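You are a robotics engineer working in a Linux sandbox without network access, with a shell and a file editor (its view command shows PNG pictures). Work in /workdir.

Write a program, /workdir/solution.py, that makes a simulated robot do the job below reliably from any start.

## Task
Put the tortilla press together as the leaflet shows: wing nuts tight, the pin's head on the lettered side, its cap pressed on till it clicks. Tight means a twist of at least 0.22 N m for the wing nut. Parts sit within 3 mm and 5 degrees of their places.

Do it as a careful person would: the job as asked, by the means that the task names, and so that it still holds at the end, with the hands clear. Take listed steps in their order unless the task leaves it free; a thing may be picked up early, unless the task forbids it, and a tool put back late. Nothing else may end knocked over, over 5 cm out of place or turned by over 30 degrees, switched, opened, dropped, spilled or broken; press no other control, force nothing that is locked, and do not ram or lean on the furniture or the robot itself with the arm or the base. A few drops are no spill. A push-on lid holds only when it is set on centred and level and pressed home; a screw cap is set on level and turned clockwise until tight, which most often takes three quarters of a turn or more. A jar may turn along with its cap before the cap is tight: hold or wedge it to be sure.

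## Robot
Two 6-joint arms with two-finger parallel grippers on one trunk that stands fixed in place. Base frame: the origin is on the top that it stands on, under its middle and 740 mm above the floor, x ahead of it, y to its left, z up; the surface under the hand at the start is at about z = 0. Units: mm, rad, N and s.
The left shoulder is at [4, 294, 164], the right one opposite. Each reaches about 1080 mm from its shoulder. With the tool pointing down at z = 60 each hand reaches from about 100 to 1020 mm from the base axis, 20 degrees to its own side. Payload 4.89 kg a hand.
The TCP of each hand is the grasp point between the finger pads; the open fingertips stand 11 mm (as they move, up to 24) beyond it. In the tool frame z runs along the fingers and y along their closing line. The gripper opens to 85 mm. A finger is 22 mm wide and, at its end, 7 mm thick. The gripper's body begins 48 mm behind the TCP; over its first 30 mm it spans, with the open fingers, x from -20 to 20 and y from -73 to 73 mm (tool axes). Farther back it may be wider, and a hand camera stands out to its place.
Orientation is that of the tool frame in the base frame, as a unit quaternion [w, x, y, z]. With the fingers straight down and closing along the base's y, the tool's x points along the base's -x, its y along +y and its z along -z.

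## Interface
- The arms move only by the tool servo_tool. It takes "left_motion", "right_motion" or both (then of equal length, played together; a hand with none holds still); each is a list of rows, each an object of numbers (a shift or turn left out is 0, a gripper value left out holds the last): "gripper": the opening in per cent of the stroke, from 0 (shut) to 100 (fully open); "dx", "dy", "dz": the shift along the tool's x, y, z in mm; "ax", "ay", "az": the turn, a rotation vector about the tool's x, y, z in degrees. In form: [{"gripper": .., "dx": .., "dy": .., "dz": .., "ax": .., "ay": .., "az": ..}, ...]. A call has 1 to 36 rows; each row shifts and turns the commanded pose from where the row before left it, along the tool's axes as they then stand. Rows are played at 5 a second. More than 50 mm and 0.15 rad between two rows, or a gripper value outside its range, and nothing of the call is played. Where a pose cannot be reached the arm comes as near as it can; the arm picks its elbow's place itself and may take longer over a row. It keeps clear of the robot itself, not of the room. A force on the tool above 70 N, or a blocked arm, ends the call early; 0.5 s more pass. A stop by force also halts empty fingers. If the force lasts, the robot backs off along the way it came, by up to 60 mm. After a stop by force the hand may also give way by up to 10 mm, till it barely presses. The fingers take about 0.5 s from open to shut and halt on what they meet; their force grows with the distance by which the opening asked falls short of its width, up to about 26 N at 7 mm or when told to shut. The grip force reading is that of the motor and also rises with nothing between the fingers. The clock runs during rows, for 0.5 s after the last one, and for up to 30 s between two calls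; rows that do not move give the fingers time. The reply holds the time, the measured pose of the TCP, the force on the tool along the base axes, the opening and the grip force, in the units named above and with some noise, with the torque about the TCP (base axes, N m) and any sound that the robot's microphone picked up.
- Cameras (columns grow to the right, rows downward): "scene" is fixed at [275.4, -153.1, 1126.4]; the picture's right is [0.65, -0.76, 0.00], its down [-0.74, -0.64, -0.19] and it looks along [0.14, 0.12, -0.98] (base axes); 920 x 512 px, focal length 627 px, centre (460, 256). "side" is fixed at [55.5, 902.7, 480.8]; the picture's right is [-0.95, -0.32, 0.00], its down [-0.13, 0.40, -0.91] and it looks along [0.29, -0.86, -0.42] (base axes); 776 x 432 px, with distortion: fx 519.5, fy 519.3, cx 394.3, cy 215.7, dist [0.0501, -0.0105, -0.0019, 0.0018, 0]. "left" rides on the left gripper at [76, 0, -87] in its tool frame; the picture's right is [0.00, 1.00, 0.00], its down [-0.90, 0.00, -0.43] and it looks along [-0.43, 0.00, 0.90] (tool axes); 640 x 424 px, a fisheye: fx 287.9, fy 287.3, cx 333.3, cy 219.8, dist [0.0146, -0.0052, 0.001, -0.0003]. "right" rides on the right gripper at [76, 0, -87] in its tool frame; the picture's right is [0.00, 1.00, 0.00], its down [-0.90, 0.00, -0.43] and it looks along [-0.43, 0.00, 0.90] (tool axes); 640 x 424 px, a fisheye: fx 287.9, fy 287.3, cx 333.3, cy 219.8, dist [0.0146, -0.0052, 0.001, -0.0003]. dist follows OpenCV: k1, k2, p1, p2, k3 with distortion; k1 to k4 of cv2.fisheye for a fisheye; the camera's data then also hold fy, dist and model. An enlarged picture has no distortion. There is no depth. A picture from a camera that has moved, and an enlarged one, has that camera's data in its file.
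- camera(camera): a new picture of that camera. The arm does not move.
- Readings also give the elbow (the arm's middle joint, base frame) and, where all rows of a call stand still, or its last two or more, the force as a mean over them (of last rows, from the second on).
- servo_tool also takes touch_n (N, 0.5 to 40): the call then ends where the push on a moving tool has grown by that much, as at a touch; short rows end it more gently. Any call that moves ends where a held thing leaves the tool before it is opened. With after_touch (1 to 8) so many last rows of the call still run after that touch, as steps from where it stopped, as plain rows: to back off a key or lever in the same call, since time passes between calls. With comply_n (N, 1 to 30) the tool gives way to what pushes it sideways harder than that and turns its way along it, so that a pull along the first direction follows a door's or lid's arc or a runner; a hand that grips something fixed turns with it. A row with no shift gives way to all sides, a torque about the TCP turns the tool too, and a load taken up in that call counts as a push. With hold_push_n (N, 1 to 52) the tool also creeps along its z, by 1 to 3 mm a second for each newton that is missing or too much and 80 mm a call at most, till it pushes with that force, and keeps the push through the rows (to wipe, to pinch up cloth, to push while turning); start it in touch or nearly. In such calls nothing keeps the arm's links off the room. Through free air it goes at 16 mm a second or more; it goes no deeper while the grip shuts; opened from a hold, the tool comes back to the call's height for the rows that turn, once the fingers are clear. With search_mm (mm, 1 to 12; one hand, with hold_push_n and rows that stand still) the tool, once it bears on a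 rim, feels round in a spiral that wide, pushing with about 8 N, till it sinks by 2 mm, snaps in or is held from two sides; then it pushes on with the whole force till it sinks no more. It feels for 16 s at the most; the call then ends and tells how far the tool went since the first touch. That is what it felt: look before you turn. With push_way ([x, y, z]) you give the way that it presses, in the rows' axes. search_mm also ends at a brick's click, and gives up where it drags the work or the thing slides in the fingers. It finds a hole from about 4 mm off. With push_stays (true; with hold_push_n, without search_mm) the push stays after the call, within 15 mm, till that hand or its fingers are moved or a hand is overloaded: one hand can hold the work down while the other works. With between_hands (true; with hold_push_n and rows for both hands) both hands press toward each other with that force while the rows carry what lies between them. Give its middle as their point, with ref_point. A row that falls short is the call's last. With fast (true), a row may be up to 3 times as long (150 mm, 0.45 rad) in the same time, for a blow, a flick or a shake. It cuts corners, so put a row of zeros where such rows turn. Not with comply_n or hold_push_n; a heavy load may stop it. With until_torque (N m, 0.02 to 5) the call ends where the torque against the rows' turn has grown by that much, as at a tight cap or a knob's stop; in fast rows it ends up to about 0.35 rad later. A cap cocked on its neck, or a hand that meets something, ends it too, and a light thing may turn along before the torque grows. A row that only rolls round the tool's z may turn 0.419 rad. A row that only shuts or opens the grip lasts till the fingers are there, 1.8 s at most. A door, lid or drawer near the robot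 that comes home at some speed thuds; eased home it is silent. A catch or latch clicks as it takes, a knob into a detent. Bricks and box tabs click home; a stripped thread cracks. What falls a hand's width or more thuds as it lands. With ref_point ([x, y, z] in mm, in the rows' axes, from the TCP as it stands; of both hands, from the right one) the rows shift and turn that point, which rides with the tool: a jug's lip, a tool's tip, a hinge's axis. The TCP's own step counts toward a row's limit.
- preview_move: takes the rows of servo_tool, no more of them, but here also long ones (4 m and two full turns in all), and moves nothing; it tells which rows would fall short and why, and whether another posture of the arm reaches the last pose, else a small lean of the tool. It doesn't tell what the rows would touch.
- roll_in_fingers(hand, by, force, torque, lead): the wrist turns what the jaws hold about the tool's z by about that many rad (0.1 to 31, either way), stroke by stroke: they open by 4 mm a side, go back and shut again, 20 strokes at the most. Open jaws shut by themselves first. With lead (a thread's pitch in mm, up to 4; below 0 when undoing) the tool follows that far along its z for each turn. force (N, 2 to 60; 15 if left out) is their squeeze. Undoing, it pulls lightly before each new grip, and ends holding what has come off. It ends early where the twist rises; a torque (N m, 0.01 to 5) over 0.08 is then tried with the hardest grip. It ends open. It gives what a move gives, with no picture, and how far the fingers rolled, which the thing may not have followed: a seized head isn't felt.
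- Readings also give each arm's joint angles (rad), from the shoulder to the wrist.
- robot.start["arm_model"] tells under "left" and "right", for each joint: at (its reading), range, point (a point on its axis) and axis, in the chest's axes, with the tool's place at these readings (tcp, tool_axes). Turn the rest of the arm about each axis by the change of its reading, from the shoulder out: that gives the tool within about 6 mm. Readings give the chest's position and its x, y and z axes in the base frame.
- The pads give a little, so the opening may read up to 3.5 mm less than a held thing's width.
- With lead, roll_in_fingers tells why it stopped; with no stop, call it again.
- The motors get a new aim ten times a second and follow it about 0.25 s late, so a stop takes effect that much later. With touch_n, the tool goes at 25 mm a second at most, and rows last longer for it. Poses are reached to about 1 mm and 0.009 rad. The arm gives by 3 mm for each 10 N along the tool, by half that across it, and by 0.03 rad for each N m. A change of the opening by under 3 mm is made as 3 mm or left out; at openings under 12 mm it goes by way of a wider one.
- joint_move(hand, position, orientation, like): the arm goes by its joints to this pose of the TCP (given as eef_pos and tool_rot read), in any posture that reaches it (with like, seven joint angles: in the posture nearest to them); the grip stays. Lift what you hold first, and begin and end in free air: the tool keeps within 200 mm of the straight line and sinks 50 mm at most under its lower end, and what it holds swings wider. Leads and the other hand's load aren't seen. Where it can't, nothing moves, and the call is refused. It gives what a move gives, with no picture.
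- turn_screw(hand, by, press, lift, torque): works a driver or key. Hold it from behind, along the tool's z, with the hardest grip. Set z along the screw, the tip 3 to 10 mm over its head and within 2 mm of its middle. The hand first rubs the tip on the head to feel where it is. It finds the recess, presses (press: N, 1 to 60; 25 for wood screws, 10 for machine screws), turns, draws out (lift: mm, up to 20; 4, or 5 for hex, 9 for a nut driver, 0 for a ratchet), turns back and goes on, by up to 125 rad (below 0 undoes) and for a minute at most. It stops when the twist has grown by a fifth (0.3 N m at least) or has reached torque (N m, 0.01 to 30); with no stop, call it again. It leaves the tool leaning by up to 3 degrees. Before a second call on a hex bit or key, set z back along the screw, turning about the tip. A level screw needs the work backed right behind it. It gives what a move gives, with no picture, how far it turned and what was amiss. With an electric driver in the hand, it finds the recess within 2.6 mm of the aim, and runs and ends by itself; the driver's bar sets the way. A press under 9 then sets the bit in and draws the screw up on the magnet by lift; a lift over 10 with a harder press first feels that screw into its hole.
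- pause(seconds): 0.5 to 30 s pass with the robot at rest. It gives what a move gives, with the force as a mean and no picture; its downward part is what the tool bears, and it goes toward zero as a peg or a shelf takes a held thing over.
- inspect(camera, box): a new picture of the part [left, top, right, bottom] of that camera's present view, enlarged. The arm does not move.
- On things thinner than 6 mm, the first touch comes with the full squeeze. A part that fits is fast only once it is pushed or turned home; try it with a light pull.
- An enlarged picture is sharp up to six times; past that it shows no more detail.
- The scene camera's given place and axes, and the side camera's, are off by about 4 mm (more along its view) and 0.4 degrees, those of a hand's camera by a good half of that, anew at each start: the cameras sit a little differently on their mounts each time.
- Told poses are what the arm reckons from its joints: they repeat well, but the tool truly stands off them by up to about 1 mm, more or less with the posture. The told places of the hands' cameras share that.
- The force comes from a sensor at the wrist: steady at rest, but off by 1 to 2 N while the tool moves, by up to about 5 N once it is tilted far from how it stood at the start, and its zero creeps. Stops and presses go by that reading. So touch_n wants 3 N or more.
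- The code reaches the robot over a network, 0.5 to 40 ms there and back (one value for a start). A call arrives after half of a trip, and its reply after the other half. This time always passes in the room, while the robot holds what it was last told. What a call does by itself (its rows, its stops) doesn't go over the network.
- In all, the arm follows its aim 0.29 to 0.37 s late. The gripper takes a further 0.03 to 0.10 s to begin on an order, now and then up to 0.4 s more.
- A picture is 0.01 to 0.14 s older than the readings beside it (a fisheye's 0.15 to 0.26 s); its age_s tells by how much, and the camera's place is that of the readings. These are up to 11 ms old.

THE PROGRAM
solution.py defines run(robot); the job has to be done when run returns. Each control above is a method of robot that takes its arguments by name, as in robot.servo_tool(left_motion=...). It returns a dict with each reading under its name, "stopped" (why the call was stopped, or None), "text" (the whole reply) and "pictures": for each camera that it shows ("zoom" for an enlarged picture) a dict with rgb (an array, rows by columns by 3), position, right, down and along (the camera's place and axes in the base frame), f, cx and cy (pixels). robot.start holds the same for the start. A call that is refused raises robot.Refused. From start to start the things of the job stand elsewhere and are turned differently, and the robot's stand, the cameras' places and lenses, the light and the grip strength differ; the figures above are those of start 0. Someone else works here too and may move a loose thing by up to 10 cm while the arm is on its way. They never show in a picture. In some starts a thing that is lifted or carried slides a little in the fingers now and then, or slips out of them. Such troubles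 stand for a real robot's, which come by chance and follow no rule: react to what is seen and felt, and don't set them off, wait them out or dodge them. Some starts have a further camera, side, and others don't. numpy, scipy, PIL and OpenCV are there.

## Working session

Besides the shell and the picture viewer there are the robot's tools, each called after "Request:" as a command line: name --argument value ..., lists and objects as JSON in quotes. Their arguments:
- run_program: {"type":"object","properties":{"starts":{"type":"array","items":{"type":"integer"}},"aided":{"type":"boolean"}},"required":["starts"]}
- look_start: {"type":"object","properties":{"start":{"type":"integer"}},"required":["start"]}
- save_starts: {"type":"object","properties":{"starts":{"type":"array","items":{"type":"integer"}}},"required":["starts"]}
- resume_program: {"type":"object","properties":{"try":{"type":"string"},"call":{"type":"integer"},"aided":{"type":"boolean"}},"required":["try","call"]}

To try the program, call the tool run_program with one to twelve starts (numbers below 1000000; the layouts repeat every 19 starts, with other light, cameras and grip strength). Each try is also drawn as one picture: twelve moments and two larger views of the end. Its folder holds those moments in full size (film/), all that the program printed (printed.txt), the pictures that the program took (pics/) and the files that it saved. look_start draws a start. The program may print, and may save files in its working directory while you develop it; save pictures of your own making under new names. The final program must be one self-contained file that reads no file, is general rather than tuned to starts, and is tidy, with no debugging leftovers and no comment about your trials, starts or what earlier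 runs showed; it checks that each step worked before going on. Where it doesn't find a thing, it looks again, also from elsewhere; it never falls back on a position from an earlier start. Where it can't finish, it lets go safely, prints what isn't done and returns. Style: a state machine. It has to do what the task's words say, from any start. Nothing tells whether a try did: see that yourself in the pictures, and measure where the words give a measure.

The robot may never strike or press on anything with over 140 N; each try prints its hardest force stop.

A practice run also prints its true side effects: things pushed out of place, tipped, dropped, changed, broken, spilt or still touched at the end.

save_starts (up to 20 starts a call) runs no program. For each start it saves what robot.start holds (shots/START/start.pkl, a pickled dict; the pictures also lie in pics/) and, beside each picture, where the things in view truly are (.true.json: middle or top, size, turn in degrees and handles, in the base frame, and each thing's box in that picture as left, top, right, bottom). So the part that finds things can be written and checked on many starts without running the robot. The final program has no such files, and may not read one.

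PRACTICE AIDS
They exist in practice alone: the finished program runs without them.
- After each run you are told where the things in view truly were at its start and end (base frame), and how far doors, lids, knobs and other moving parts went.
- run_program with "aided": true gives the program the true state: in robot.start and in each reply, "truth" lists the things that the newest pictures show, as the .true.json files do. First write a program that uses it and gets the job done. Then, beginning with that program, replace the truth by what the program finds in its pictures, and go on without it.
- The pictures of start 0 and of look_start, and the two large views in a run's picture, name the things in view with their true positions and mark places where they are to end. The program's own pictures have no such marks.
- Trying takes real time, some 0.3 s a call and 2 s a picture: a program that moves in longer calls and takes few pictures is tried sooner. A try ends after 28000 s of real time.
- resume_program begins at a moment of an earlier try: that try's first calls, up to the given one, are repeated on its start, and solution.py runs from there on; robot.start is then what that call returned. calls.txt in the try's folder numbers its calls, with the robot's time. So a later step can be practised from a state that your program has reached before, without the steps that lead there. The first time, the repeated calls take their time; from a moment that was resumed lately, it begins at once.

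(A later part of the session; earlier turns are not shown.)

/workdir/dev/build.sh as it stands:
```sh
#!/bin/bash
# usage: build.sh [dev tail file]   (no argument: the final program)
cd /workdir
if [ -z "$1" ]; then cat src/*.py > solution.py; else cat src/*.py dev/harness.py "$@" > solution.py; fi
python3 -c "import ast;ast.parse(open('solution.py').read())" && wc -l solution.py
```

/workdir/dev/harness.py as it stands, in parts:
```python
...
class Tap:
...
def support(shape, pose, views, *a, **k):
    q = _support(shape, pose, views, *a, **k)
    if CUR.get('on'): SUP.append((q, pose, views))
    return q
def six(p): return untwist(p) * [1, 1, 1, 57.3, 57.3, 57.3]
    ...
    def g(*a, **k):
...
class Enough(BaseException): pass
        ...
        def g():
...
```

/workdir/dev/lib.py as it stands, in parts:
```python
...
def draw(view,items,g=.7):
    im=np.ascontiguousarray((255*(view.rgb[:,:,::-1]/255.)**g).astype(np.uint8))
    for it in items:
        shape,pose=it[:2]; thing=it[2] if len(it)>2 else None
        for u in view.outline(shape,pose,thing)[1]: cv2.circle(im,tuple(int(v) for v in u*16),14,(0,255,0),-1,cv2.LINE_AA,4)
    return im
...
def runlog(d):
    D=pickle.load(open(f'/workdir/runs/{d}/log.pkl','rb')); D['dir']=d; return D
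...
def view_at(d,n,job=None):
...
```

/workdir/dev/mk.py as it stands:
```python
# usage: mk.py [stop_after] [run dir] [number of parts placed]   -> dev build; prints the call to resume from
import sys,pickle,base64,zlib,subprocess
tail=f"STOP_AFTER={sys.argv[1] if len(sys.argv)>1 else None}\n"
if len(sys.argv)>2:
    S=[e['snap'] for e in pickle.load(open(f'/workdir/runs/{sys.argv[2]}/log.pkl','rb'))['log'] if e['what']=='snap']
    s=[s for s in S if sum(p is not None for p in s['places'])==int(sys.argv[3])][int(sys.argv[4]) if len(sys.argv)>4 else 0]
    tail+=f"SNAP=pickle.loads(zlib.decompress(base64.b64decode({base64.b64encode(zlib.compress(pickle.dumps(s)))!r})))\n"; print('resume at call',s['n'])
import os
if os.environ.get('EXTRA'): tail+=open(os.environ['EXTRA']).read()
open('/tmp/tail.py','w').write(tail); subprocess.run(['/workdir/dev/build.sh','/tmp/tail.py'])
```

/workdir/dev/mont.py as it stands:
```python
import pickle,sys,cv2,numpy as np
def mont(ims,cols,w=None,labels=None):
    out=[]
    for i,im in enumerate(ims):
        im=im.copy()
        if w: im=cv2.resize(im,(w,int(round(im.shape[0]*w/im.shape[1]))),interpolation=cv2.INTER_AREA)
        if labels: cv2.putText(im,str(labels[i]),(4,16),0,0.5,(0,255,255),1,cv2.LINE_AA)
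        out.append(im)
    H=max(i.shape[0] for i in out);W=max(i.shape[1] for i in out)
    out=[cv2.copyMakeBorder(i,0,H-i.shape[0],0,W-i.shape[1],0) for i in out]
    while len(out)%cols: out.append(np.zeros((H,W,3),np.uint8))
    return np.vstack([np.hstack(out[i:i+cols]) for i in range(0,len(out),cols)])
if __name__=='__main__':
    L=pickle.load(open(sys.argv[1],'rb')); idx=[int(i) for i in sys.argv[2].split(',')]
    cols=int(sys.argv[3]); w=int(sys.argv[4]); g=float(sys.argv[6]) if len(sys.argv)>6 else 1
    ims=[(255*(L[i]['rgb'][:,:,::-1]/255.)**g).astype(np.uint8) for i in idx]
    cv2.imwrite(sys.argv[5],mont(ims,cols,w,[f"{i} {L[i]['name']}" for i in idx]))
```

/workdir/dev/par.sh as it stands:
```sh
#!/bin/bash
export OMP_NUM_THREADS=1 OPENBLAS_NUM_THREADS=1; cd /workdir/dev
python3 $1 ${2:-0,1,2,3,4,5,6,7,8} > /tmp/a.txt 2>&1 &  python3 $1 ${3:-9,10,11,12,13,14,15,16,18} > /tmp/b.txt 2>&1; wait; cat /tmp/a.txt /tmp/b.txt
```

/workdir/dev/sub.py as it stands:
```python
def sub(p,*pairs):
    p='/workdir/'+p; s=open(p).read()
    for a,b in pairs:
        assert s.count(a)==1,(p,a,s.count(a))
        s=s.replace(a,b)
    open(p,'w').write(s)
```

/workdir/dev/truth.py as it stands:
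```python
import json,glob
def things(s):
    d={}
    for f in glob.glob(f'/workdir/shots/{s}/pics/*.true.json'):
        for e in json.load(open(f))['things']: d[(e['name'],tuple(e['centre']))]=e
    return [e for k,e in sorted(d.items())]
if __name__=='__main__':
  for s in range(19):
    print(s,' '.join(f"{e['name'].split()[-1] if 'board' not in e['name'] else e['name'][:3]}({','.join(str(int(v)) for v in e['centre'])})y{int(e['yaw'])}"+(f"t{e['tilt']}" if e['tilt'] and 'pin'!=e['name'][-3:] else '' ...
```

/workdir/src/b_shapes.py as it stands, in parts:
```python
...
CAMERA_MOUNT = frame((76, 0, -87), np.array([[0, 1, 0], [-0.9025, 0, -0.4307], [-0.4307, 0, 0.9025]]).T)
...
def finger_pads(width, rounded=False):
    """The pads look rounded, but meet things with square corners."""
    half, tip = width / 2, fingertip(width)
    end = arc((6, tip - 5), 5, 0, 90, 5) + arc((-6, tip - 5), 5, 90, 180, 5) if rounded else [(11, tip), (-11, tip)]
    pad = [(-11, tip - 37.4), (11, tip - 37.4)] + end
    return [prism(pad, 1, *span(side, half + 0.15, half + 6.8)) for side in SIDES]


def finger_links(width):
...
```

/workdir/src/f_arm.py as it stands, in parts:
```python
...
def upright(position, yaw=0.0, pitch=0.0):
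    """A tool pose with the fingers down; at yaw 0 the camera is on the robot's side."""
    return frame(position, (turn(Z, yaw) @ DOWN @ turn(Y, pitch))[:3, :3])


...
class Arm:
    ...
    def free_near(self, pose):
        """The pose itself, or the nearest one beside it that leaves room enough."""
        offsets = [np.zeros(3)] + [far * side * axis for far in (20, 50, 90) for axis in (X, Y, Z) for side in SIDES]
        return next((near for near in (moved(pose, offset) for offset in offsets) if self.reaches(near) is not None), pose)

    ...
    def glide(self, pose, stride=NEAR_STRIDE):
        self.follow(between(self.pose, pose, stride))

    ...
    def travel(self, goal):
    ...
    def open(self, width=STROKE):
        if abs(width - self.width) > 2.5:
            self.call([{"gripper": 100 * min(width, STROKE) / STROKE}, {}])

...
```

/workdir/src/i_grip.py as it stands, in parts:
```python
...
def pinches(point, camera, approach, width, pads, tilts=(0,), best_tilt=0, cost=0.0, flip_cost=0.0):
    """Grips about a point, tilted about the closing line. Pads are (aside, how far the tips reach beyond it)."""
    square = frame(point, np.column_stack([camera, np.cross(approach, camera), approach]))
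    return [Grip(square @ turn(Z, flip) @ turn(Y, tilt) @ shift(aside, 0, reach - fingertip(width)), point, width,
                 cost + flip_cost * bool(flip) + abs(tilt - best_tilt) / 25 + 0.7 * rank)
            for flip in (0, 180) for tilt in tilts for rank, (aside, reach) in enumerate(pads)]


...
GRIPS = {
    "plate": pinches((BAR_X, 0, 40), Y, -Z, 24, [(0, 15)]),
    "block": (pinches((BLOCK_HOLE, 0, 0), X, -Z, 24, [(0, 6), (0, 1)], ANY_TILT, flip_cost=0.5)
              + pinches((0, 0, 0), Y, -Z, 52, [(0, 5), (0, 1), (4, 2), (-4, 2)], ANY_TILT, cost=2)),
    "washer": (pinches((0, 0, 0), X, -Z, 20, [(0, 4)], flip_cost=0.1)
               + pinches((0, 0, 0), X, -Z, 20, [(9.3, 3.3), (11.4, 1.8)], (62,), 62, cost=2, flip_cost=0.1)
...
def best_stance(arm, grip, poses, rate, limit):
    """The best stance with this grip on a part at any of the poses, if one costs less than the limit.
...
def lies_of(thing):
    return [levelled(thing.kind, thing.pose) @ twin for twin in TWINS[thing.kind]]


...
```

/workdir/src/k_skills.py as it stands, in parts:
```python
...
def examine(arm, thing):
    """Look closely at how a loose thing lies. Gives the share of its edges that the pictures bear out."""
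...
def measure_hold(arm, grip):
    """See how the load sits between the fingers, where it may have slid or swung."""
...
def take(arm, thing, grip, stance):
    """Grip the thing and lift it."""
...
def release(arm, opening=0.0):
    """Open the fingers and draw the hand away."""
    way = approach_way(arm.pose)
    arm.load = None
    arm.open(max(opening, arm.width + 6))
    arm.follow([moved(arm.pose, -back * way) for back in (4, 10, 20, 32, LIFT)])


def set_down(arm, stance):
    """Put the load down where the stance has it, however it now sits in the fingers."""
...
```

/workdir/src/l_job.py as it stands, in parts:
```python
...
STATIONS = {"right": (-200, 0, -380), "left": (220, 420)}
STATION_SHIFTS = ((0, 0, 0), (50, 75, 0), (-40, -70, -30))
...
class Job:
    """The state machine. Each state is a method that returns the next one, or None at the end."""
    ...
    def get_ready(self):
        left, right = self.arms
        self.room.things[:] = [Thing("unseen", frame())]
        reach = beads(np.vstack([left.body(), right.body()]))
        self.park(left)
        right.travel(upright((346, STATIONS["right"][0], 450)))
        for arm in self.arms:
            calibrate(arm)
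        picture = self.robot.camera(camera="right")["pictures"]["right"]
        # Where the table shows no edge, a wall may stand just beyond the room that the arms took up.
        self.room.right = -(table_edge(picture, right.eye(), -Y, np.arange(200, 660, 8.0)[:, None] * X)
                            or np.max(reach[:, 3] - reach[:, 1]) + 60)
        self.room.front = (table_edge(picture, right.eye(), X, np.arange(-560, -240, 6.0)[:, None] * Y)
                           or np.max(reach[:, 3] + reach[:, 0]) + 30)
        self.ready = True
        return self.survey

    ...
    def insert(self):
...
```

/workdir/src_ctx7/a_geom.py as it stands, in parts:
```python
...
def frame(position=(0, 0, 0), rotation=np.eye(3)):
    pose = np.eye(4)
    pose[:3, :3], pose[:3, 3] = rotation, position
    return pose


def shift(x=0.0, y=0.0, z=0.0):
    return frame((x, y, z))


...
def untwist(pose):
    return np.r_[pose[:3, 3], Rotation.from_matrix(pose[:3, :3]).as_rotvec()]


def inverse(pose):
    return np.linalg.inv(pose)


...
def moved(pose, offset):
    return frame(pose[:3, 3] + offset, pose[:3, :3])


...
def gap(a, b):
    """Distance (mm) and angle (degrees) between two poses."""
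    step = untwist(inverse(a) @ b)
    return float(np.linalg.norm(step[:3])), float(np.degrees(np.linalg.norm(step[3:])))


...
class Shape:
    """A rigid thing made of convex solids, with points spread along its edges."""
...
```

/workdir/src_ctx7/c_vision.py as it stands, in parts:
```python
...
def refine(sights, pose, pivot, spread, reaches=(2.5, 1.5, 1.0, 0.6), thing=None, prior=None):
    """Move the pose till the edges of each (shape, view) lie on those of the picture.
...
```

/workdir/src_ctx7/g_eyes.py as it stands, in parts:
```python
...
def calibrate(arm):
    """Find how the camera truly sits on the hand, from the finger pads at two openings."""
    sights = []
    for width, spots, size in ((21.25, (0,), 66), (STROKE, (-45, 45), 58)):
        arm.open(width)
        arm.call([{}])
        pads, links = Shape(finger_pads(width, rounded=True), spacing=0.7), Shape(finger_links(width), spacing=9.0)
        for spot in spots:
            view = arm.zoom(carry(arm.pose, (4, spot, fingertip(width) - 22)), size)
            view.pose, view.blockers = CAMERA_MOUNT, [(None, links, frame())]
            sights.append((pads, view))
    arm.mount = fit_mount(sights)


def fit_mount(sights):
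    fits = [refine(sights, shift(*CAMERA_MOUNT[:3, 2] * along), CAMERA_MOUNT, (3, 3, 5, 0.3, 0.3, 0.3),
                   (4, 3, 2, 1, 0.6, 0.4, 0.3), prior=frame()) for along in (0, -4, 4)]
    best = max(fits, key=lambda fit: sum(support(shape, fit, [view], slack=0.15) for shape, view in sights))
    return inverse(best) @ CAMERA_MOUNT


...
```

```bash
cd /workdir/dev; export OMP_NUM_THREADS=1 OPENBLAS_NUM_THREADS=1; cat > t44.py <<'EOF'
from lib import *
for d in sorted(glob.glob('/workdir/runs/03[3458]_start*')):
    d=os.path.basename(d)
    try: D=runlog(d)
    except Exception as e: continue
    S=[e['snap'] for e in D['log'] if e['what']=='snap']
    if not S: continue
    print(d,*[(untwist(inverse(CAMERA_MOUNT)@m)*[1,1,1,57.3,57.3,57.3]).round(2) for m in S[0]['mounts']])
EOF
python3 t44.py; grep -n 'inspect\|camera' ../runs/038_start1039/calls.txt | head -8 | cut -c1-150
```

```text
033_start21 [ 1.78 -0.69  1.99  0.16  0.11  0.01] [ 0.15  1.18 -4.55 -0.08 -0.14 -0.16]
034_start40 [ 2.2   0.2  -2.33  0.09 -0.06 -0.1 ] [-0.93  0.85  3.44 -0.13 -0.07  0.2 ]
034_start42 [ 1.75 -1.83 -5.08 -0.01  0.17  0.29] [-0.56 -0.79  0.02 -0.06  0.11  0.16]
034_start43 [ 0.08  0.69  0.94 -0.05  0.2   0.06] [-2.13 -0.88 -5.71 -0.07 -0.13  0.18]
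034_start44 [ 0.9  -1.73  2.16  0.16  0.14  0.08] [-1.03  3.01  0.23 -0.06 -0.01 -0.12]
034_start45 [ 0.06  1.11  0.35 -0.1  -0.18 -0.19] [ 0.92  1.59  5.36 -0.11 -0.23 -0.02]
034_start46 [-1.88  1.16 -1.33  0.06 -0.19  0.09] [ 0.29 -0.51  2.54 -0.06 -0.05  0.14]
034_start47 [-0.9   2.24 -2.06 -0.04 -0.07  0.02] [ 3.08  1.21 -2.6  -0.08 -0.11 -0.02]
034_start49 [-3.27 -1.54 -0.98  0.09  0.18  0.09] [ 0.25  1.55  0.84  0.02 -0.02  0.21]
034_start50 [ 1.62 -0.51  0.91  0.06 -0.09  0.04] [ 1.5   0.73 -2.58 -0.12 -0.3   0.02]
034_start52 [ 0.05 -0.04 -3.52  0.09  0.1   0.07] [-0.43  2.77 -1.03 -0.09 -0.2   0.02]
035_start1008 [-0.7  -0.74 -0.03 -0.07  0.05  0.08] [-0.11 -0.73  1.85 -0.03 -0.03  0.21]
035_start1009 [ 0.23 -0.1   2.65  0.05 -0.17 -0.12] [ 0.83 -1.72 -3.34 -0.01 -0.22 -0.12]
035_start1010 [-0.35  1.09 -2.03 -0.15  0.    0.12] [ 0.71  0.85 -1.54 -0.15  0.18  0.26]
035_start1012 [ 0.29  1.38 -1.88 -0.02  0.1   0.04] [-1.28 -1.07  2.94  0.04 -0.15  0.13]
035_start1014 [-1.71 -0.21 -4.85  0.06 -0.03 -0.09] [ 1.04 -1.18 -0.25  0.06 -0.04 -0.  ]
035_start1016 [ 0.83 -0.22 -0.77 -0.03  0.1   0.08] [ 0.29  0.13 -0.33  0.01  0.08 -0.1 ]
035_start1017 [-1.87  1.39  2.51 -0.1  -0.07 -0.07] [ 1.66  0.24 -2.23 -0.02  0.07  0.23]
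035_start1022 [1.66 1.8  0.64 0.06 0.19 0.29] [-1.27 -2.32  3.12 -0.14 -0.15  0.05]
035_start1023 [-1.13 -1.31 -4.38  0.16  0.09  0.17] [ 2.75 -2.17 -3.17  0.1   0.03  0.21]
035_start1025 [ 1.01  0.69 -7.27 -0.18  0.12  0.01] [-0.4   1.07 -3.03  0.22 -0.07  0.15]
038_start1026 [ 1.18 -1.12  3.15  0.    0.08 -0.2 ] [ 1.09  3.06 -2.01 -0.14  0.04  0.11]
038_start1027 [ 1.04 -0.64  1.38  0.23  0.    0.33] [-1.87  0.76 -3.61 -0.18 -0.29  0.02]
038_start1028 [-1.99  2.58 -3.96  0.07  0.04  0.18] [-0.81  1.75  1.67 -0.05 -0.03 -0.05]
038_start1029 [ 0.98 -0.33  4.03  0.03  0.01  0.15] [-0.38 -1.09  3.64 -0.15 -0.22 -0.1 ]
038_start1031 [ 0.29 -1.66  5.07  0.15 -0.04  0.11] [ 1.58  2.81  2.25 -0.16 -0.13  0.12]
038_start1038 [ 2.11  2.04  2.78 -0.14  0.08  0.07] [ 1.76  0.91 -2.36 -0.05 -0.24 -0.03]
038_start1039 [ 0.32  0.62 -5.02 -0.05 -0.03  0.08] [ 2.13  0.3  -1.4  -0.13 -0.02 -0.13]
038_start1041 [ 2.26  0.38  4.2  -0.09 -0.17  0.05] [-0.37  0.48 -1.56 -0.01 -0.1  -0.13]
038_start1042 [-1.14  1.51 -2.16 -0.06 -0.13 -0.01] [ 1.23 -1.   -4.6   0.03 -0.15  0.09]
038_start1044 [ 1.68  1.71 -2.81  0.01 -0.08  0.13] [ 2.02  0.91 -4.05  0.03 -0.13  0.16]
5:5 8.6 s inspect
8:8 11.0 s inspect
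9:9 11.0 s inspect
12:12 13.8 s inspect
15:15 16.4 s inspect
16:16 16.4 s inspect
17:17 16.8 s camera
19:19 18.3 s inspect
```

```bash
cd /workdir; cat src/c_vision.py
```

```text
# ---------------------------------------------------------------- fitting shapes to pictures

DIRECTIONS = 8


def tones(rgb, blur):
    """Logarithmic brightness, redness and yellowness."""
    level = np.log(cv2.GaussianBlur(rgb.astype(np.float32), (0, 0), blur) + 12)
    return np.dstack([level.mean(2), 1.5 * (level[..., 0] - level[..., 1]), level[..., 1] - level[..., 2]])


def edge_maps(image, window=11):
    """Contrast of the crisp edges across each direction, and the level of the grain."""
    gx, gy = cv2.Sobel(image, -1, 1, 0, scale=1 / 8), cv2.Sobel(image, -1, 0, 1, scale=1 / 8)
    xx, xy, yy = (gx * gx).sum(2), (gx * gy).sum(2), (gy * gy).sum(2)
    maps = []
    for t in np.arange(DIRECTIONS) * np.pi / DIRECTIONS:
        across = float(np.cos(t) ** 2) * xx + float(np.sin(2 * t)) * xy + float(np.sin(t) ** 2) * yy
        sharp = np.sqrt(np.maximum(0, across - 1.5 * (xx + yy - across)))
        maps.append(cv2.morphologyEx(sharp, cv2.MORPH_TOPHAT, np.ones((window, window), np.uint8)))
    return np.array(maps), float(np.sqrt(np.median(xx + yy)))


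def direction_bins(normals):
    return np.round(np.arctan2(normals[:, 1], normals[:, 0]) * DIRECTIONS / np.pi).astype(int) % DIRECTIONS


def fisheye_pixels(lens, points):
    """Where points, given in the camera's frame, lie in its wide picture."""
    slant = np.arctan2(np.linalg.norm(points[..., :2], axis=-1, keepdims=True), points[..., 2:])
    bent = slant * (1 + sum(k * slant ** (2 * n + 2) for n, k in enumerate(lens["dist"])))
    return unit(points[..., :2]) * bent * (lens["f"], lens["fy"]) + (lens["cx"], lens["cy"])


class View:
    """An enlarged picture with its camera's pose and what may stand in the way.

    The blockers are (thing or None, shape, pose) as they stood then, the fingers first.
    """

    def __init__(self, picture, pose, blockers, capsules):
        self.rgb, self.pose, self.blockers, self.capsules = picture["rgb"], pose, blockers, capsules
        self.focal = picture["f"]
        self.centre = np.array([picture["cx"], picture["cy"]]) - 0.5
        self.size = np.array(self.rgb.shape[1::-1])

    @cached_property
    def tones(self):
        return tones(self.rgb, 1.2)

    @cached_property
    def edges(self):
        return edge_maps(self.tones)

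    @cached_property
    def robot_mask(self):
        """Where the robot's own links and fingers stand in the picture."""
        _, fingers, tool = self.blockers[0]
        mask = self.silhouette(fingers.solids, tool, 2)
        for *middle, radius in beads(self.capsules):
            depth = carry(inverse(self.pose), middle)[2]
            if depth > 2 * radius:
                slant = np.linalg.norm(middle - self.pose[:3, 3]) / depth
                cv2.circle(mask, self.project(middle).astype(int), int((radius + 22) * slant * self.scale(middle)), 1, -1)
        return mask

    def silhouette(self, solids, pose, grow=0.0):
        """Where the solids, grown by so many mm, stand in the picture."""
        mask = np.zeros(self.size[::-1], np.uint8)
        for solid in solids:
            corners = carry(pose, solid.corners)
            if carry(inverse(self.pose), corners)[:, 2].min() > 15:
                hull = cv2.convexHull(np.round(self.project(corners)).astype(np.int32))
                cv2.fillConvexPoly(mask, hull, 1)
                cv2.polylines(mask, [hull], True, 1, 1 + round(2 * grow * self.scale(corners.mean(0))))
        return mask

    def contains(self, pixels):
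        return ((pixels > 3) & (pixels < self.size - 4)).all(-1)

    def colours(self, points, thing=None):
        """The tones at those of the points that are in sight."""
        pixels = np.round(self.project(points)).astype(int)
        seen = self.contains(pixels) & ~self.covered(points, thing)
        return self.tones[pixels[seen, 1], pixels[seen, 0]]

    def strength(self, contrast):
        grain = self.edges[1]
        return np.clip((contrast - 0.8 * grain) / (0.004 + 1.5 * grain), 0, 1)

    def project(self, points):
        local = carry(inverse(self.pose), points)
        return local[..., :2] / np.maximum(local[..., 2:], 1e-3) * self.focal + self.centre

    def scale(self, point):
        """Pixels to a mm at this point."""
        return self.focal / max(carry(inverse(self.pose), point)[2], 20.0)

    def mind(self, things):
        """Take the things as blockers, a little low so that none hides what lies on it."""
        self.blockers[1:] = [(thing, thing.shape, moved(thing.pose, -2 * Z)) for thing in things]

    def covered(self, points, thing):
        """Which of the points are hidden by anything but this thing."""
        hidden = np.zeros(len(points), bool)
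        for owner, shape, pose in self.blockers:
            if owner is None or owner is not thing:
                back = inverse(pose)
                hidden |= shape.hides(carry(back, points), carry(back, self.pose[:3, 3]), 0.5)
        return hidden

    def outline(self, shape, pose, thing=None, blocked=True):
        """The shape's edge points in sight: index, pixel and direction across the edge."""
        index = shape.outline(carry(inverse(pose), self.pose[:3, 3]))
        points = carry(pose, shape.points[index])
        pixels = self.project(points)
        along = self.project(points + 0.1 * shape.tangents[index] @ pose[:3, :3].T) - pixels
        keep = self.contains(pixels) & (np.linalg.norm(along, axis=1) > 0.03 * self.scale(carry(pose, shape.centre)))
        if blocked:
            keep[keep] = ~self.covered(points[keep], thing)
        return index[keep], pixels[keep], unit(along[keep])[:, ::-1] * (1, -1)

    def nearest_edges(self, pixels, normals, reach):
        """Offset (px) to the likeliest edge across each point, and its strength."""
        steps = np.arange(-reach - 1, reach + 2)
        stack = self.edges[0].reshape(-1, self.size[0])
        rows = direction_bins(normals)[:, None] * self.size[1]
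        profile = 0
        for aside in (-2, 0, 2):
            spots = (pixels + aside * normals[:, ::-1] * (1, -1))[:, None] + steps[:, None] * normals[:, None]
            spots = np.clip(spots, 0, self.size - 1.01)
            profile = profile + cv2.remap(stack, spots[..., 0].astype(np.float32),
                                          (spots[..., 1] + rows).astype(np.float32), cv2.INTER_LINEAR) / 3
        before, middle, after = profile[:, :-2], profile[:, 1:-1], profile[:, 2:]
        peaks = np.where((middle >= after) & (middle > before), middle, 0)
        merit = (self.strength(peaks) + 0.3 * peaks / (peaks + 0.03)) * np.exp(-(steps[1:-1] / reach) ** 2)
        pick = np.arange(len(pixels)), merit.argmax(1)
        curve = np.minimum(before[pick] - 2 * middle[pick] + after[pick], -1e-9)
        offset = steps[1:-1][pick[1]] + np.clip(0.5 * (before[pick] - after[pick]) / curve, -0.5, 0.5)
        return offset, self.strength(peaks[pick])


def refine(sights, pose, pivot, spread, reaches=(2.5, 1.5, 1.0, 0.6), thing=None, prior=None):
    """Move the pose till the edges of each (shape, view) lie on those of the picture.

    The spread says how far, in mm and degrees about the pivot's axes, it may stray from the prior.
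    """
    prior = pose if prior is None else prior
    stiffness = 1 / np.r_[spread[:3], np.radians(spread[3:])] ** 2
    back = inverse(pivot)
    for reach in reaches:
        slopes, misses, trust = [], [], []
        for shape, view in sights:
            index, pixels, normals = view.outline(shape, pose, thing)
            if len(index) < 4:
                continue
            points = carry(back @ pose, shape.points[index])
            scale = view.scale(carry(pivot, points.mean(0)))
            offset, strength = view.nearest_edges(pixels, normals, max(3, round(reach * scale)))
            moves = [np.tile(axis, (len(points), 1)) for axis in (X, Y, Z)]
            moves += [np.cross(axis, points) for axis in (X, Y, Z)]
            slopes.append(np.column_stack(
                [np.sum((view.project(carry(pivot, points + 1e-3 * move)) - pixels) * normals, 1) for move in moves])
                / (1e-3 * scale))
            misses.append(offset / scale)
            weights = shape.weights[index]
            trust.append(strength * weights * 1500 / max(weights.sum(), 60))
        if not slopes:
            break
        slopes, misses, trust = np.vstack(slopes), np.concatenate(misses), np.concatenate(trust)
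        strayed = untwist(back @ pose @ inverse(prior) @ pivot)
        step = np.zeros(6)
        for width in reach * np.array([1, 0.7, 0.5, 0.4, 0.35, 0.35]):
            weighted = slopes.T * trust / (1 + ((slopes @ step - misses) / width) ** 2) ** 2
            step = np.linalg.solve(weighted @ slopes + np.diag(stiffness), weighted @ misses - stiffness * strayed)
        pose = pivot @ twist(step) @ back @ pose
    return pose


def support(shape, pose, views, thing=None, slack=0.35):
    """The share of the shape's edges in sight that the pictures bear out."""
    found, total = 0.0, 5.0
    for view in views:
        index, pixels, normals = view.outline(shape, pose, thing)
        if len(index):
            width = max(1.3, slack * view.scale(carry(pose, shape.points[index].mean(0))))
            offset, strength = view.nearest_edges(pixels, normals, int(1.5 * width + 2))
            found += shape.weights[index] @ (strength * np.exp(-(offset / width) ** 4))
            total += shape.weights[index].sum()
    return found / total


def slide(shape, poses, views, reach, thing=None, grid=0.8):
    """Shift each pose, all about the same middle, to where it matches best; best ones first."""
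    middle = carry(poses[0], shape.centre)
    offsets = np.stack(np.meshgrid(*[np.arange(-round(r / grid / k), round(r / grid / k) + 1) * grid * k
                                     for r, k in zip(reach, (1, 1, 2))]), -1).reshape(-1, 3)
    tables = []
    for view in views:
        zoom = min(1.0, 1 / (grid * view.scale(middle)))
        cells = np.round((view.project(middle + offsets) - view.project(middle)) * zoom).astype(int)
        border = int(np.abs(cells).max()) + 1
        kernel = np.ones((2 * round(0.7 / zoom) + 1,) * 2, np.uint8)
        maps = [cv2.resize(cv2.dilate(view.strength(cv2.blur(m, (3, 3))), kernel), None, fx=zoom, fy=zoom,
                           interpolation=cv2.INTER_AREA) for m in view.edges[0]]
        maps = np.pad([cv2.GaussianBlur(m, (0, 0), 0.7) for m in maps], ((0, 0), (border,) * 2, (border,) * 2))
        windows = np.lib.stride_tricks.sliding_window_view(maps, (2 * border + 1,) * 2, (1, 2))
        tables.append((view, zoom, cells + border, windows))
    ranked = []
    for pose in poses:
        found, total = np.zeros(len(offsets)), 5.0
        for view, zoom, cells, windows in tables:
            index, pixels, normals = view.outline(shape, pose, thing, blocked=len(poses) == 1)
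            some = slice(None, None, len(index) // 150 + 1)
            x, y = np.minimum((pixels[some] + 0.5) * zoom, np.array(windows.shape[2:0:-1]) - 1).astype(int).T
            weights = shape.weights[index[some]].astype(np.float32) * some.step
            table = np.tensordot(weights, windows[direction_bins(normals[some]), y, x], 1)
            found += table[cells[:, 1], cells[:, 0]]
            total += weights.sum()
        best = found.argmax()
        ranked.append((found[best] / total, moved(pose, offsets[best])))
    return [pose for _, pose in sorted(ranked, key=lambda entry: -entry[0])]
```

```bash
cd /workdir/dev; export OMP_NUM_THREADS=1 OPENBLAS_NUM_THREADS=1; cat > t45.py <<'EOF'
from lib import *
def sights_of(d,hand):
    D=runlog(d); cs=[c for c in D['calls'] if c[1]=='inspect' and c[2]['camera']==hand][:3]; out=[]
    for c,width in zip(cs,(21.25,85,85)):
        v=view_at(D,c[0]); r=[k[3] for k in D['calls'] if k[0]<=c[0] and k[1]=='servo_tool'][-1]
        pads, links = Shape(finger_pads(width, rounded=True), spacing=0.7), Shape(finger_links(width), spacing=9.0)
        v.pose,v.blockers=CAMERA_MOUNT,[(None,links,frame())]; v.w=r[hand+'_width']; out.append((pads,v))
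    return out
if __name__=='__main__':
    d=sys.argv[1]; ims=[]
    for hand in ('left','right'):
        S=sights_of(d,hand); m=fit_mount(S); fit=CAMERA_MOUNT@inverse(m)
        print(hand,untwist(inverse(CAMERA_MOUNT)@m)*[1,1,1,57.3,57.3,57.3],[v.w for _,v in S],[round(support(s,fit,[v],slack=.15),2) for s,v in S])
        ims+=[cv2.resize(draw(v,[(s,fit)],.45),(500,500)) for s,v in S]
    cv2.imwrite('/workdir/my/a.png',np.vstack([np.hstack(ims[:3]),np.hstack(ims[3:])]))
EOF
python3 t45.py 038_start1039
```

```text
left [ 0.32  0.62 -5.02 -0.05 -0.03  0.08] [21.1, 85.1, 85.1] [np.float64(0.09), np.float64(0.39), np.float64(0.47)]
right [ 2.13  0.3  -1.4  -0.13 -0.02 -0.13] [21.6, 85.1, 85.1] [np.float64(0.52), np.float64(0.91), np.float64(0.87)]
```

View /workdir/my/a.png

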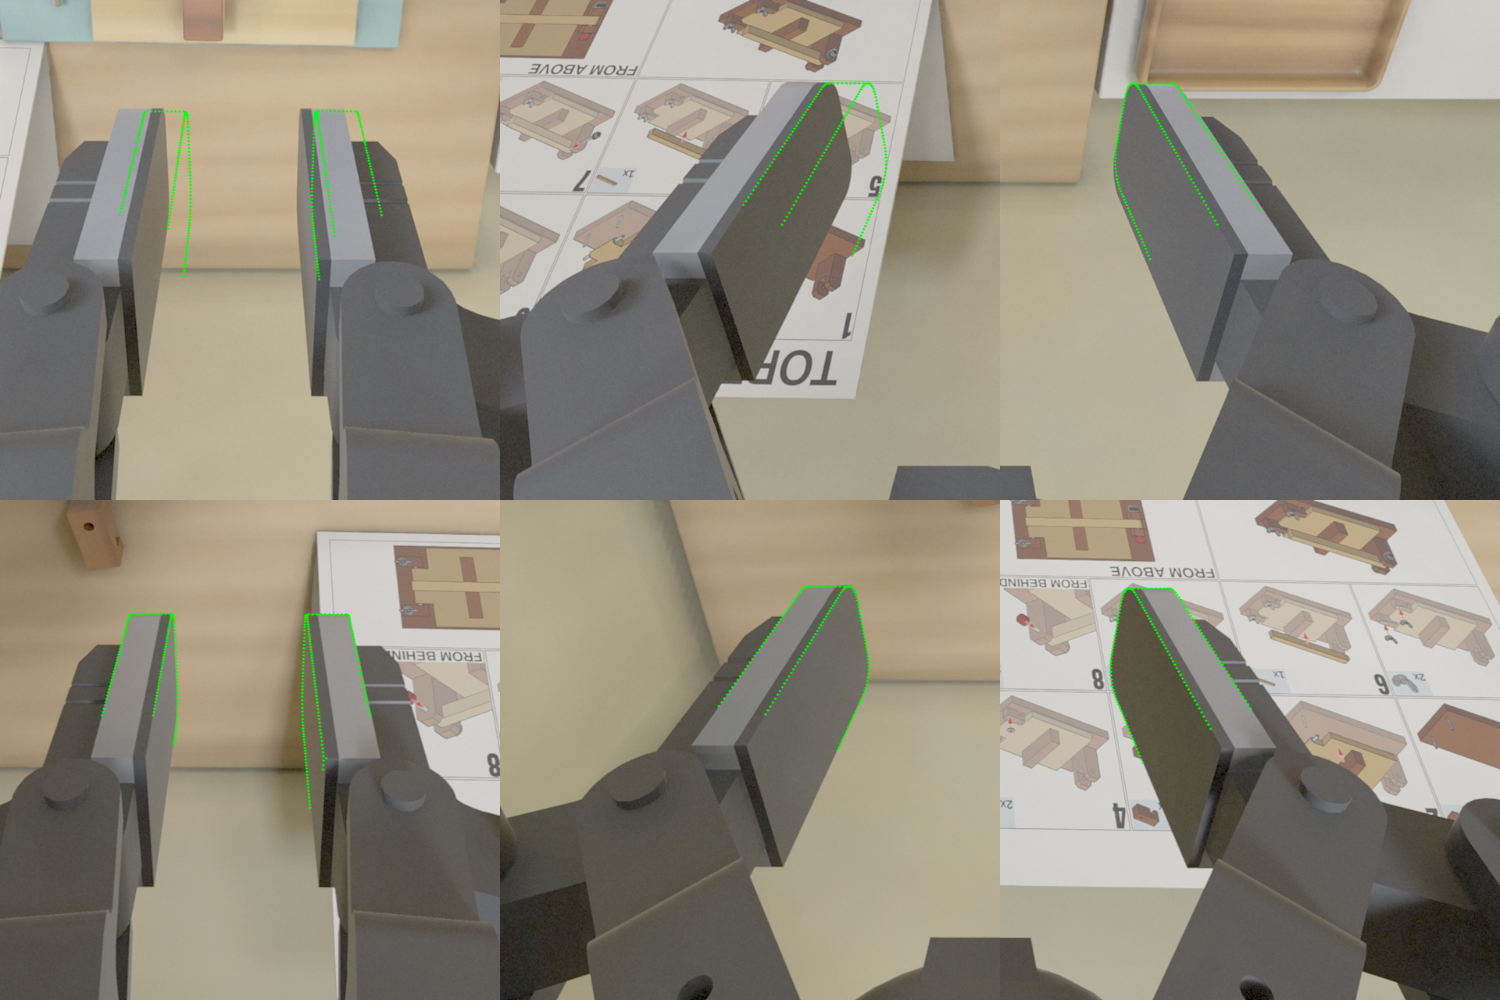

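```bash
cd /workdir/dev; export OMP_NUM_THREADS=1 OPENBLAS_NUM_THREADS=1; cat > t46.py <<'EOF'
from t45 import *
cv2.setNumThreads(1)
def score(S,fit,slack=.15): return np.mean([support(s,fit,[v],slack=slack) for s,v in S])
def fit2(S):
    starts=[CAMERA_MOUNT@shift(*o)@inverse(CAMERA_MOUNT) for o in product((0,-3.5,3.5),(0,-3.5,3.5),(0,-6,6))]
    fits=[refine(S,st,CAMERA_MOUNT,(3,3,5,.3,.3,.3),(3,2,1,.6,.4,.3),prior=frame()) for st in starts]
    return [(score(S,f),f) for f in fits]
ds=sorted(os.path.basename(d) for d in glob.glob('/workdir/runs/03[0-58]_start*'))[int(sys.argv[1])::2]
for d in ds:
    out=d
    for hand in('left','right'):
        try: S=sights_of(d,hand); assert len(S)==3 and abs(S[0][1].w-21)<2
        except Exception as e: continue
        old=CAMERA_MOUNT@inverse(fit_mount(S)); t0=time.time(); F=fit2(S); q,f=max(F,key=lambda e:e[0])
        out+=f' | {score(S,old):.2f} {q:.2f} d={gap(old@CAMERA_MOUNT,f@CAMERA_MOUNT)[0]:.1f} n={sum(gap(g@CAMERA_MOUNT,f@CAMERA_MOUNT)[0]<.5 for _,g in F)} {time.time()-t0:.1f}s'
    print(out,flush=True)
EOF
./par.sh t46.py 0 1
```

```text
030_start0
032_start19 | 0.83 0.84 d=0.1 n=10 1.1s | 0.66 0.66 d=0.0 n=5 1.1s
032_start27 | 0.80 0.80 d=0.0 n=11 1.0s | 0.70 0.70 d=0.0 n=7 1.0s
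032_start32 | 0.64 0.64 d=0.0 n=5 1.2s | 0.89 0.89 d=0.0 n=6 1.2s
032_start36 | 0.63 0.63 d=0.0 n=9 1.0s | 0.67 0.67 d=0.0 n=7 1.0s
033_start21
034_start42 | 0.88 0.88 d=0.0 n=6 1.1s | 0.91 0.91 d=0.0 n=7 1.1s
034_start44 | 0.65 0.65 d=0.0 n=9 1.2s | 0.69 0.69 d=0.0 n=10 1.1s
034_start46 | 0.88 0.88 d=0.0 n=11 1.0s | 0.67 0.68 d=0.1 n=6 1.0s
034_start49 | 0.92 0.92 d=0.0 n=7 1.1s | 0.85 0.85 d=0.0 n=8 1.1s
034_start52 | 0.85 0.85 d=0.0 n=6 1.1s | 0.89 0.89 d=0.0 n=9 1.1s
035_start1009 | 0.63 0.63 d=0.0 n=6 1.1s | 0.64 0.64 d=0.0 n=7 1.0s
035_start1012 | 0.80 0.81 d=0.2 n=9 1.1s | 0.73 0.73 d=0.0 n=6 1.1s
035_start1016 | 0.83 0.84 d=0.1 n=11 1.1s | 0.92 0.92 d=0.0 n=9 1.0s
035_start1022 | 0.78 0.78 d=0.0 n=11 1.1s | 0.76 0.76 d=0.0 n=5 1.0s
035_start1025 | 0.74 0.74 d=0.0 n=9 1.0s | 0.65 0.65 d=0.0 n=7 1.0s
038_start1027 | 0.86 0.86 d=0.0 n=8 1.0s | 0.70 0.70 d=0.0 n=7 1.1s
038_start1029 | 0.88 0.88 d=0.2 n=6 1.0s | 0.67 0.67 d=0.0 n=5 1.0s
038_start1038 | 0.76 0.76 d=0.0 n=8 1.0s | 0.73 0.73 d=0.1 n=12 1.0s
038_start1041 | 0.68 0.68 d=0.0 n=7 1.0s | 0.73 0.73 d=0.0 n=6 1.0s
038_start1044 | 0.89 0.89 d=0.0 n=13 1.1s | 0.67 0.67 d=0.0 n=7 1.1s
031_start0
032_start21 | 0.86 0.86 d=0.0 n=9 1.1s | 0.68 0.68 d=0.0 n=6 1.0s
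032_start29 | 0.87 0.87 d=0.0 n=7 1.1s | 0.74 0.74 d=0.0 n=7 1.1s
032_start33
032_start37 | 0.62 0.62 d=0.0 n=9 1.1s | 0.74 0.74 d=0.0 n=4 1.1s
034_start40 | 0.81 0.81 d=0.0 n=9 1.1s | 0.77 0.77 d=0.0 n=6 1.2s
034_start43 | 0.70 0.70 d=0.0 n=7 1.0s | 0.66 0.66 d=0.0 n=5 1.0s
034_start45 | 0.92 0.92 d=0.0 n=8 1.0s | 0.85 0.85 d=0.0 n=4 1.1s
034_start47 | 0.62 0.66 d=0.6 n=2 1.1s | 0.67 0.69 d=0.2 n=7 1.1s
034_start50 | 0.82 0.82 d=0.0 n=11 1.1s | 0.78 0.78 d=0.0 n=11 1.1s
035_start1008 | 0.63 0.63 d=0.0 n=6 1.1s | 0.68 0.68 d=0.0 n=6 1.1s
035_start1010 | 0.90 0.90 d=0.0 n=10 1.0s | 0.65 0.66 d=0.2 n=9 1.0s
035_start1014 | 0.73 0.73 d=0.0 n=9 1.2s | 0.65 0.66 d=0.0 n=5 1.0s
035_start1017 | 0.60 0.61 d=0.4 n=4 1.1s | 0.64 0.65 d=0.8 n=1 1.2s
035_start1023 | 0.89 0.89 d=0.0 n=8 1.1s | 0.91 0.91 d=0.0 n=6 1.0s
038_start1026 | 0.64 0.64 d=0.0 n=4 1.3s | 0.73 0.73 d=0.0 n=6 1.1s
038_start1028 | 0.87 0.87 d=0.0 n=10 1.1s | 0.76 0.76 d=0.0 n=9 1.1s
038_start1031 | 0.71 0.71 d=0.0 n=2 1.0s | 0.73 0.73 d=0.0 n=5 1.1s
038_start1039 | 0.32 0.79 d=9.2 n=5 1.0s | 0.77 0.77 d=0.0 n=7 1.1s
038_start1042 | 0.62 0.62 d=0.0 n=12 1.1s | 0.86 0.86 d=0.0 n=6 1.0s
```

```bash
cd /workdir; cat > /tmp/e.py <<'EOF'
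import sys; sys.path.insert(0,'dev')
from sub import sub
sub('src/g_eyes.py',('''    """Find how the camera truly sits on the hand, from the finger pads at two openings."""''',
'''    """Find how the camera truly sits on the hand, from the finger pads at two openings. Gives their support."""'''),
('''    arm.mount = fit_mount(sights)


def fit_mount(sights):
    fits = [refine(sights, shift(*CAMERA_MOUNT[:3, 2] * along), CAMERA_MOUNT, (3, 3, 5, 0.3, 0.3, 0.3),
                   (4, 3, 2, 1, 0.6, 0.4, 0.3), prior=frame()) for along in (0, -4, 4)]
    best = max(fits, key=lambda fit: sum(support(shape, fit, [view], slack=0.15) for shape, view in sights))
    return inverse(best) @ CAMERA_MOUNT
''','''    fits = [refine(sights, shift(*CAMERA_MOUNT[:3, :3] @ offset), CAMERA_MOUNT, (3, 3, 5, 0.3, 0.3, 0.3),
                   (3, 2, 1, 0.6, 0.4, 0.3), prior=frame())
            for offset in product((0, -3.5, 3.5), (0, -3.5, 3.5), (0, -3, 3, -7, 7))]
    shares = [np.mean([support(shape, fit, [view], slack=0.15) for shape, view in sights]) for fit in fits]
    arm.mount = inverse(fits[np.argmax(shares)]) @ CAMERA_MOUNT
    return max(shares)
'''))
sub('src/l_job.py',('''        right.travel(upright((346, STATIONS["right"][0], 450)))
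        for arm in self.arms:
            calibrate(arm)
''','''        right.travel(upright((346, STATIONS["right"][0], 450)))
        for arm in self.arms:
            if calibrate(arm) < 0.5:
                arm.travel(arm.free_near(moved(arm.pose, STATION_SHIFTS[2])))
                calibrate(arm)
'''))
EOF
python3 /tmp/e.py; grep -l 'washer' dev/x*.py dev/e*.py; sed -n 1,60p dev/x2.py | cut -c1-200
```

```text
dev/x2.py
dev/e1.py
dev/ex1.py
dev/ex3.py
dev/ex4.py
def run(robot):
    tap, room, arms = setup(robot)
    try: body(tap, room, arms)
    except Exception: traceback.print_exc()
    save(tap)
def body(tap, room, arms):
    L, R = arms
    T = {}
    def gather():
        for e in (tap.truth['things'] if isinstance(tap.truth, dict) else tap.truth): T[e['name'], tuple(e['centre'])] = e
    gather()
    room.things = [Thing('unseen', frame())]
    L.travel(upright((346, 420, 450))); R.travel(upright((346, -200, 450)))
    for a in arms:
        calibrate(a); 
        LOG.append(dict(what='mount', arm=a.name, mount=a.mount))
    for a, ys in ((R, (-200, 0, -380)), (L, (220, 420))):
        for y in ys:
            a.travel(upright((346, y, 450))); a.call([{}])
            LOG.append(dict(what='survey', arm=a.name, view=pack(a.picture((203, 0, 463, 258))))); gather()
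            if y in (-200, 420):
                p = tap.camera(camera=a.name)['pictures'][a.name]; gather()
                LOG.append(dict(what='wide', arm=a.name, pic={k: v for k, v in p.items() if k != 'rgb'}, pose=a.eye()))
    room.things = [Thing(*true_pose(e)) for e in T.values()]
    LOG.append(dict(what='truth', things=list(T.values())))
    b = room.first('fittings board').middle
    room.front, room.right = 690, -585 + min(0, b[1] + 250)
    todo = [t for t in room.things if t.kind in ('block', 'nut', 'cap', 'pin')] + room.all('washer')[:1]
    for t in sorted(todo, key=lambda t: t.middle[1]):
        first = Z
        for k in range(2):
            cost = (lambda d: angle(d, Z) / 3) if k == 0 else (lambda d: abs(angle(d, first) - 30) / 2)
            pose = viewpoint(R, t.middle, 170, cost, t)
            if pose is None: print('no view', t.kind, t.middle); break
            R.travel(pose); R.call([{}])
            v = R.zoom(t.middle, 2 * t.shape.radius + 36); first = unit(v.pose[:3, 3] - t.middle)
            LOG.append(dict(what='close', kind=t.kind, id=id(t), middle=t.middle, view=pack(v), truth=tap.truth))
    pose = moved(R.pose, (1.2, .7, 0))
    for d in ((1.2, .7, 0), (-.5, .4, 0), (0, -.6, 0)):
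        pose = moved(R.pose, d); n = tap.n; R.settle(pose); print(tap.n - n, R.pose[:3, 3] - pose[:3, 3], end=' ')
```

```bash
cd /workdir; cat > dev/x5.py <<'EOF'

GRIPS['washer'] = pinches((0, 0, 0), X, -Z, 20, [(0, 0.6)], flip_cost=0.1)
def trial(self):
    thing = self.thing; arm = self.arms[1]
    for k in range(6):
        try:
            grip = GRIPS['washer'][0]
            stance = best_stance(arm, grip, lies_of(thing), rate_taking, 60)
            print('setback trial', k, thing.middle, stance and (stance.cost, stance.opening))
            take(arm, thing, grip, stance)
            print('setback held', arm.width, six(inverse(inverse(grip.tool)) @ arm.hold))
            back = arm.pose
            arm.glide(moved(arm.pose, (0, -60, 60)), 40); arm.glide(back, 40); measure_hold(arm, grip)
            print('setback held', arm.width, six(inverse(inverse(grip.tool)) @ arm.hold))
            set_down(arm, stance)
        except Trouble as e:
            print('setback', e, arm.width); release(arm)
            if thing not in self.room.things: self.room.things.append(thing)
        arm.open(); examine(arm, thing)
    raise Enough
Job.make_plan = trial
EOF
EXTRA=dev/x5.py python3 dev/mk.py None 038_start1026 4
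```

```text
2578 solution.py
resume at call 204
```

Request:
resume_program --try "038_start1026" --call 204 --aided true

```text
start 1026: the program ran to its end; ended at 541 s after 94 calls; force stops 0; side effects: none; picture: runs/039_start1026/film.png
truly, at the start (base frame, mm): press base middle [386.0, 58.0, 56.0], turned -91.0 degrees; top plate middle [398.0, 358.0, 38.0], turned -93.0 degrees; press lever middle [248.0, 334.0, 22.0], turned -89.0 degrees; lever pin middle [379.0, -308.0, 21.0], turned -86.0 degrees; bearing block middle [246.0, -227.0, 22.0], turned 107.0 degrees; washer middle [380.0, -182.0, 19.0], turned 4.0 degrees; bearing block middle [479.0, -267.0, 22.0], turned 74.0 degrees; washer middle [384.0, -242.0, 19.0], turned 4.0 degrees; pin cap middle [374.0, -402.0, 9.0], turned -112.0 degrees; wing nut middle [279.0, -132.0, 10.0], turned -170.0 degrees; wing nut middle [192.0, -144.0, 10.0], turned 58.0 degrees; press leaflet middle [628.0, 52.0, 133.0], turned -89.0 degrees; fittings board middle [364.0, -244.0, 11.0], turned -86.0 degrees
truly, at the end (base frame, mm): press base middle [386.0, 58.0, 56.0], turned -91.0 degrees; top plate middle [385.0, 49.0, 52.0], turned -90.0 degrees; press lever middle [248.0, 334.0, 22.0], turned -89.0 degrees; lever pin middle [379.0, -308.0, 21.0], turned -86.0 degrees; bearing block middle [328.0, -63.0, 36.0], turned -91.0 degrees; washer middle [448.0, -114.0, 1.0], turned -140.0 degrees; bearing block middle [441.0, -64.0, 36.0], turned -91.0 degrees; washer middle [440.0, -77.0, 49.0], turned 92.0 degrees; pin cap middle [374.0, -402.0, 9.0], turned -112.0 degrees; wing nut middle [279.0, -132.0, 10.0], turned -170.0 degrees; wing nut middle [192.0, -144.0,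 10.0], turned 58.0 degrees; fittings board middle [364.0, -244.0, 11.0], turned -86.0 degrees; press leaflet middle [628.0, 52.0, 133.0], turned -89.0 degrees; plate board middle [387.0, 373.0, 5.0], turned -89.0 degrees
setback trial 0 [ 444.84 -115.56    1.  ] (np.float64(3.0735779138726715), 34)
setback the fingers did not close on the washer 0.0
setback trial 1 [ 444.43 -115.39    1.  ] (np.float64(2.8520661194087324), 34)
setback the fingers did not close on the washer 0.0
setback trial 2 [ 445.76 -115.33    1.  ] (np.float64(2.763114819736283), 34)
setback the fingers did not close on the washer 0.0
setback trial 3 [ 445.3  -114.92    1.  ] (np.float64(2.590670434934438), 34)
setback the fingers did not close on the washer 0.0
setback trial 4 [ 446.16 -114.76    1.  ] (np.float64(2.593829765861863), 34)
setback the fingers did not close on the washer 0.0
setback trial 5 [ 447.06 -114.69    1.  ] (np.float64(2.596918918289173), 34)
setback the fingers did not close on the washer 0.0
end t 540.9 calls 298
```

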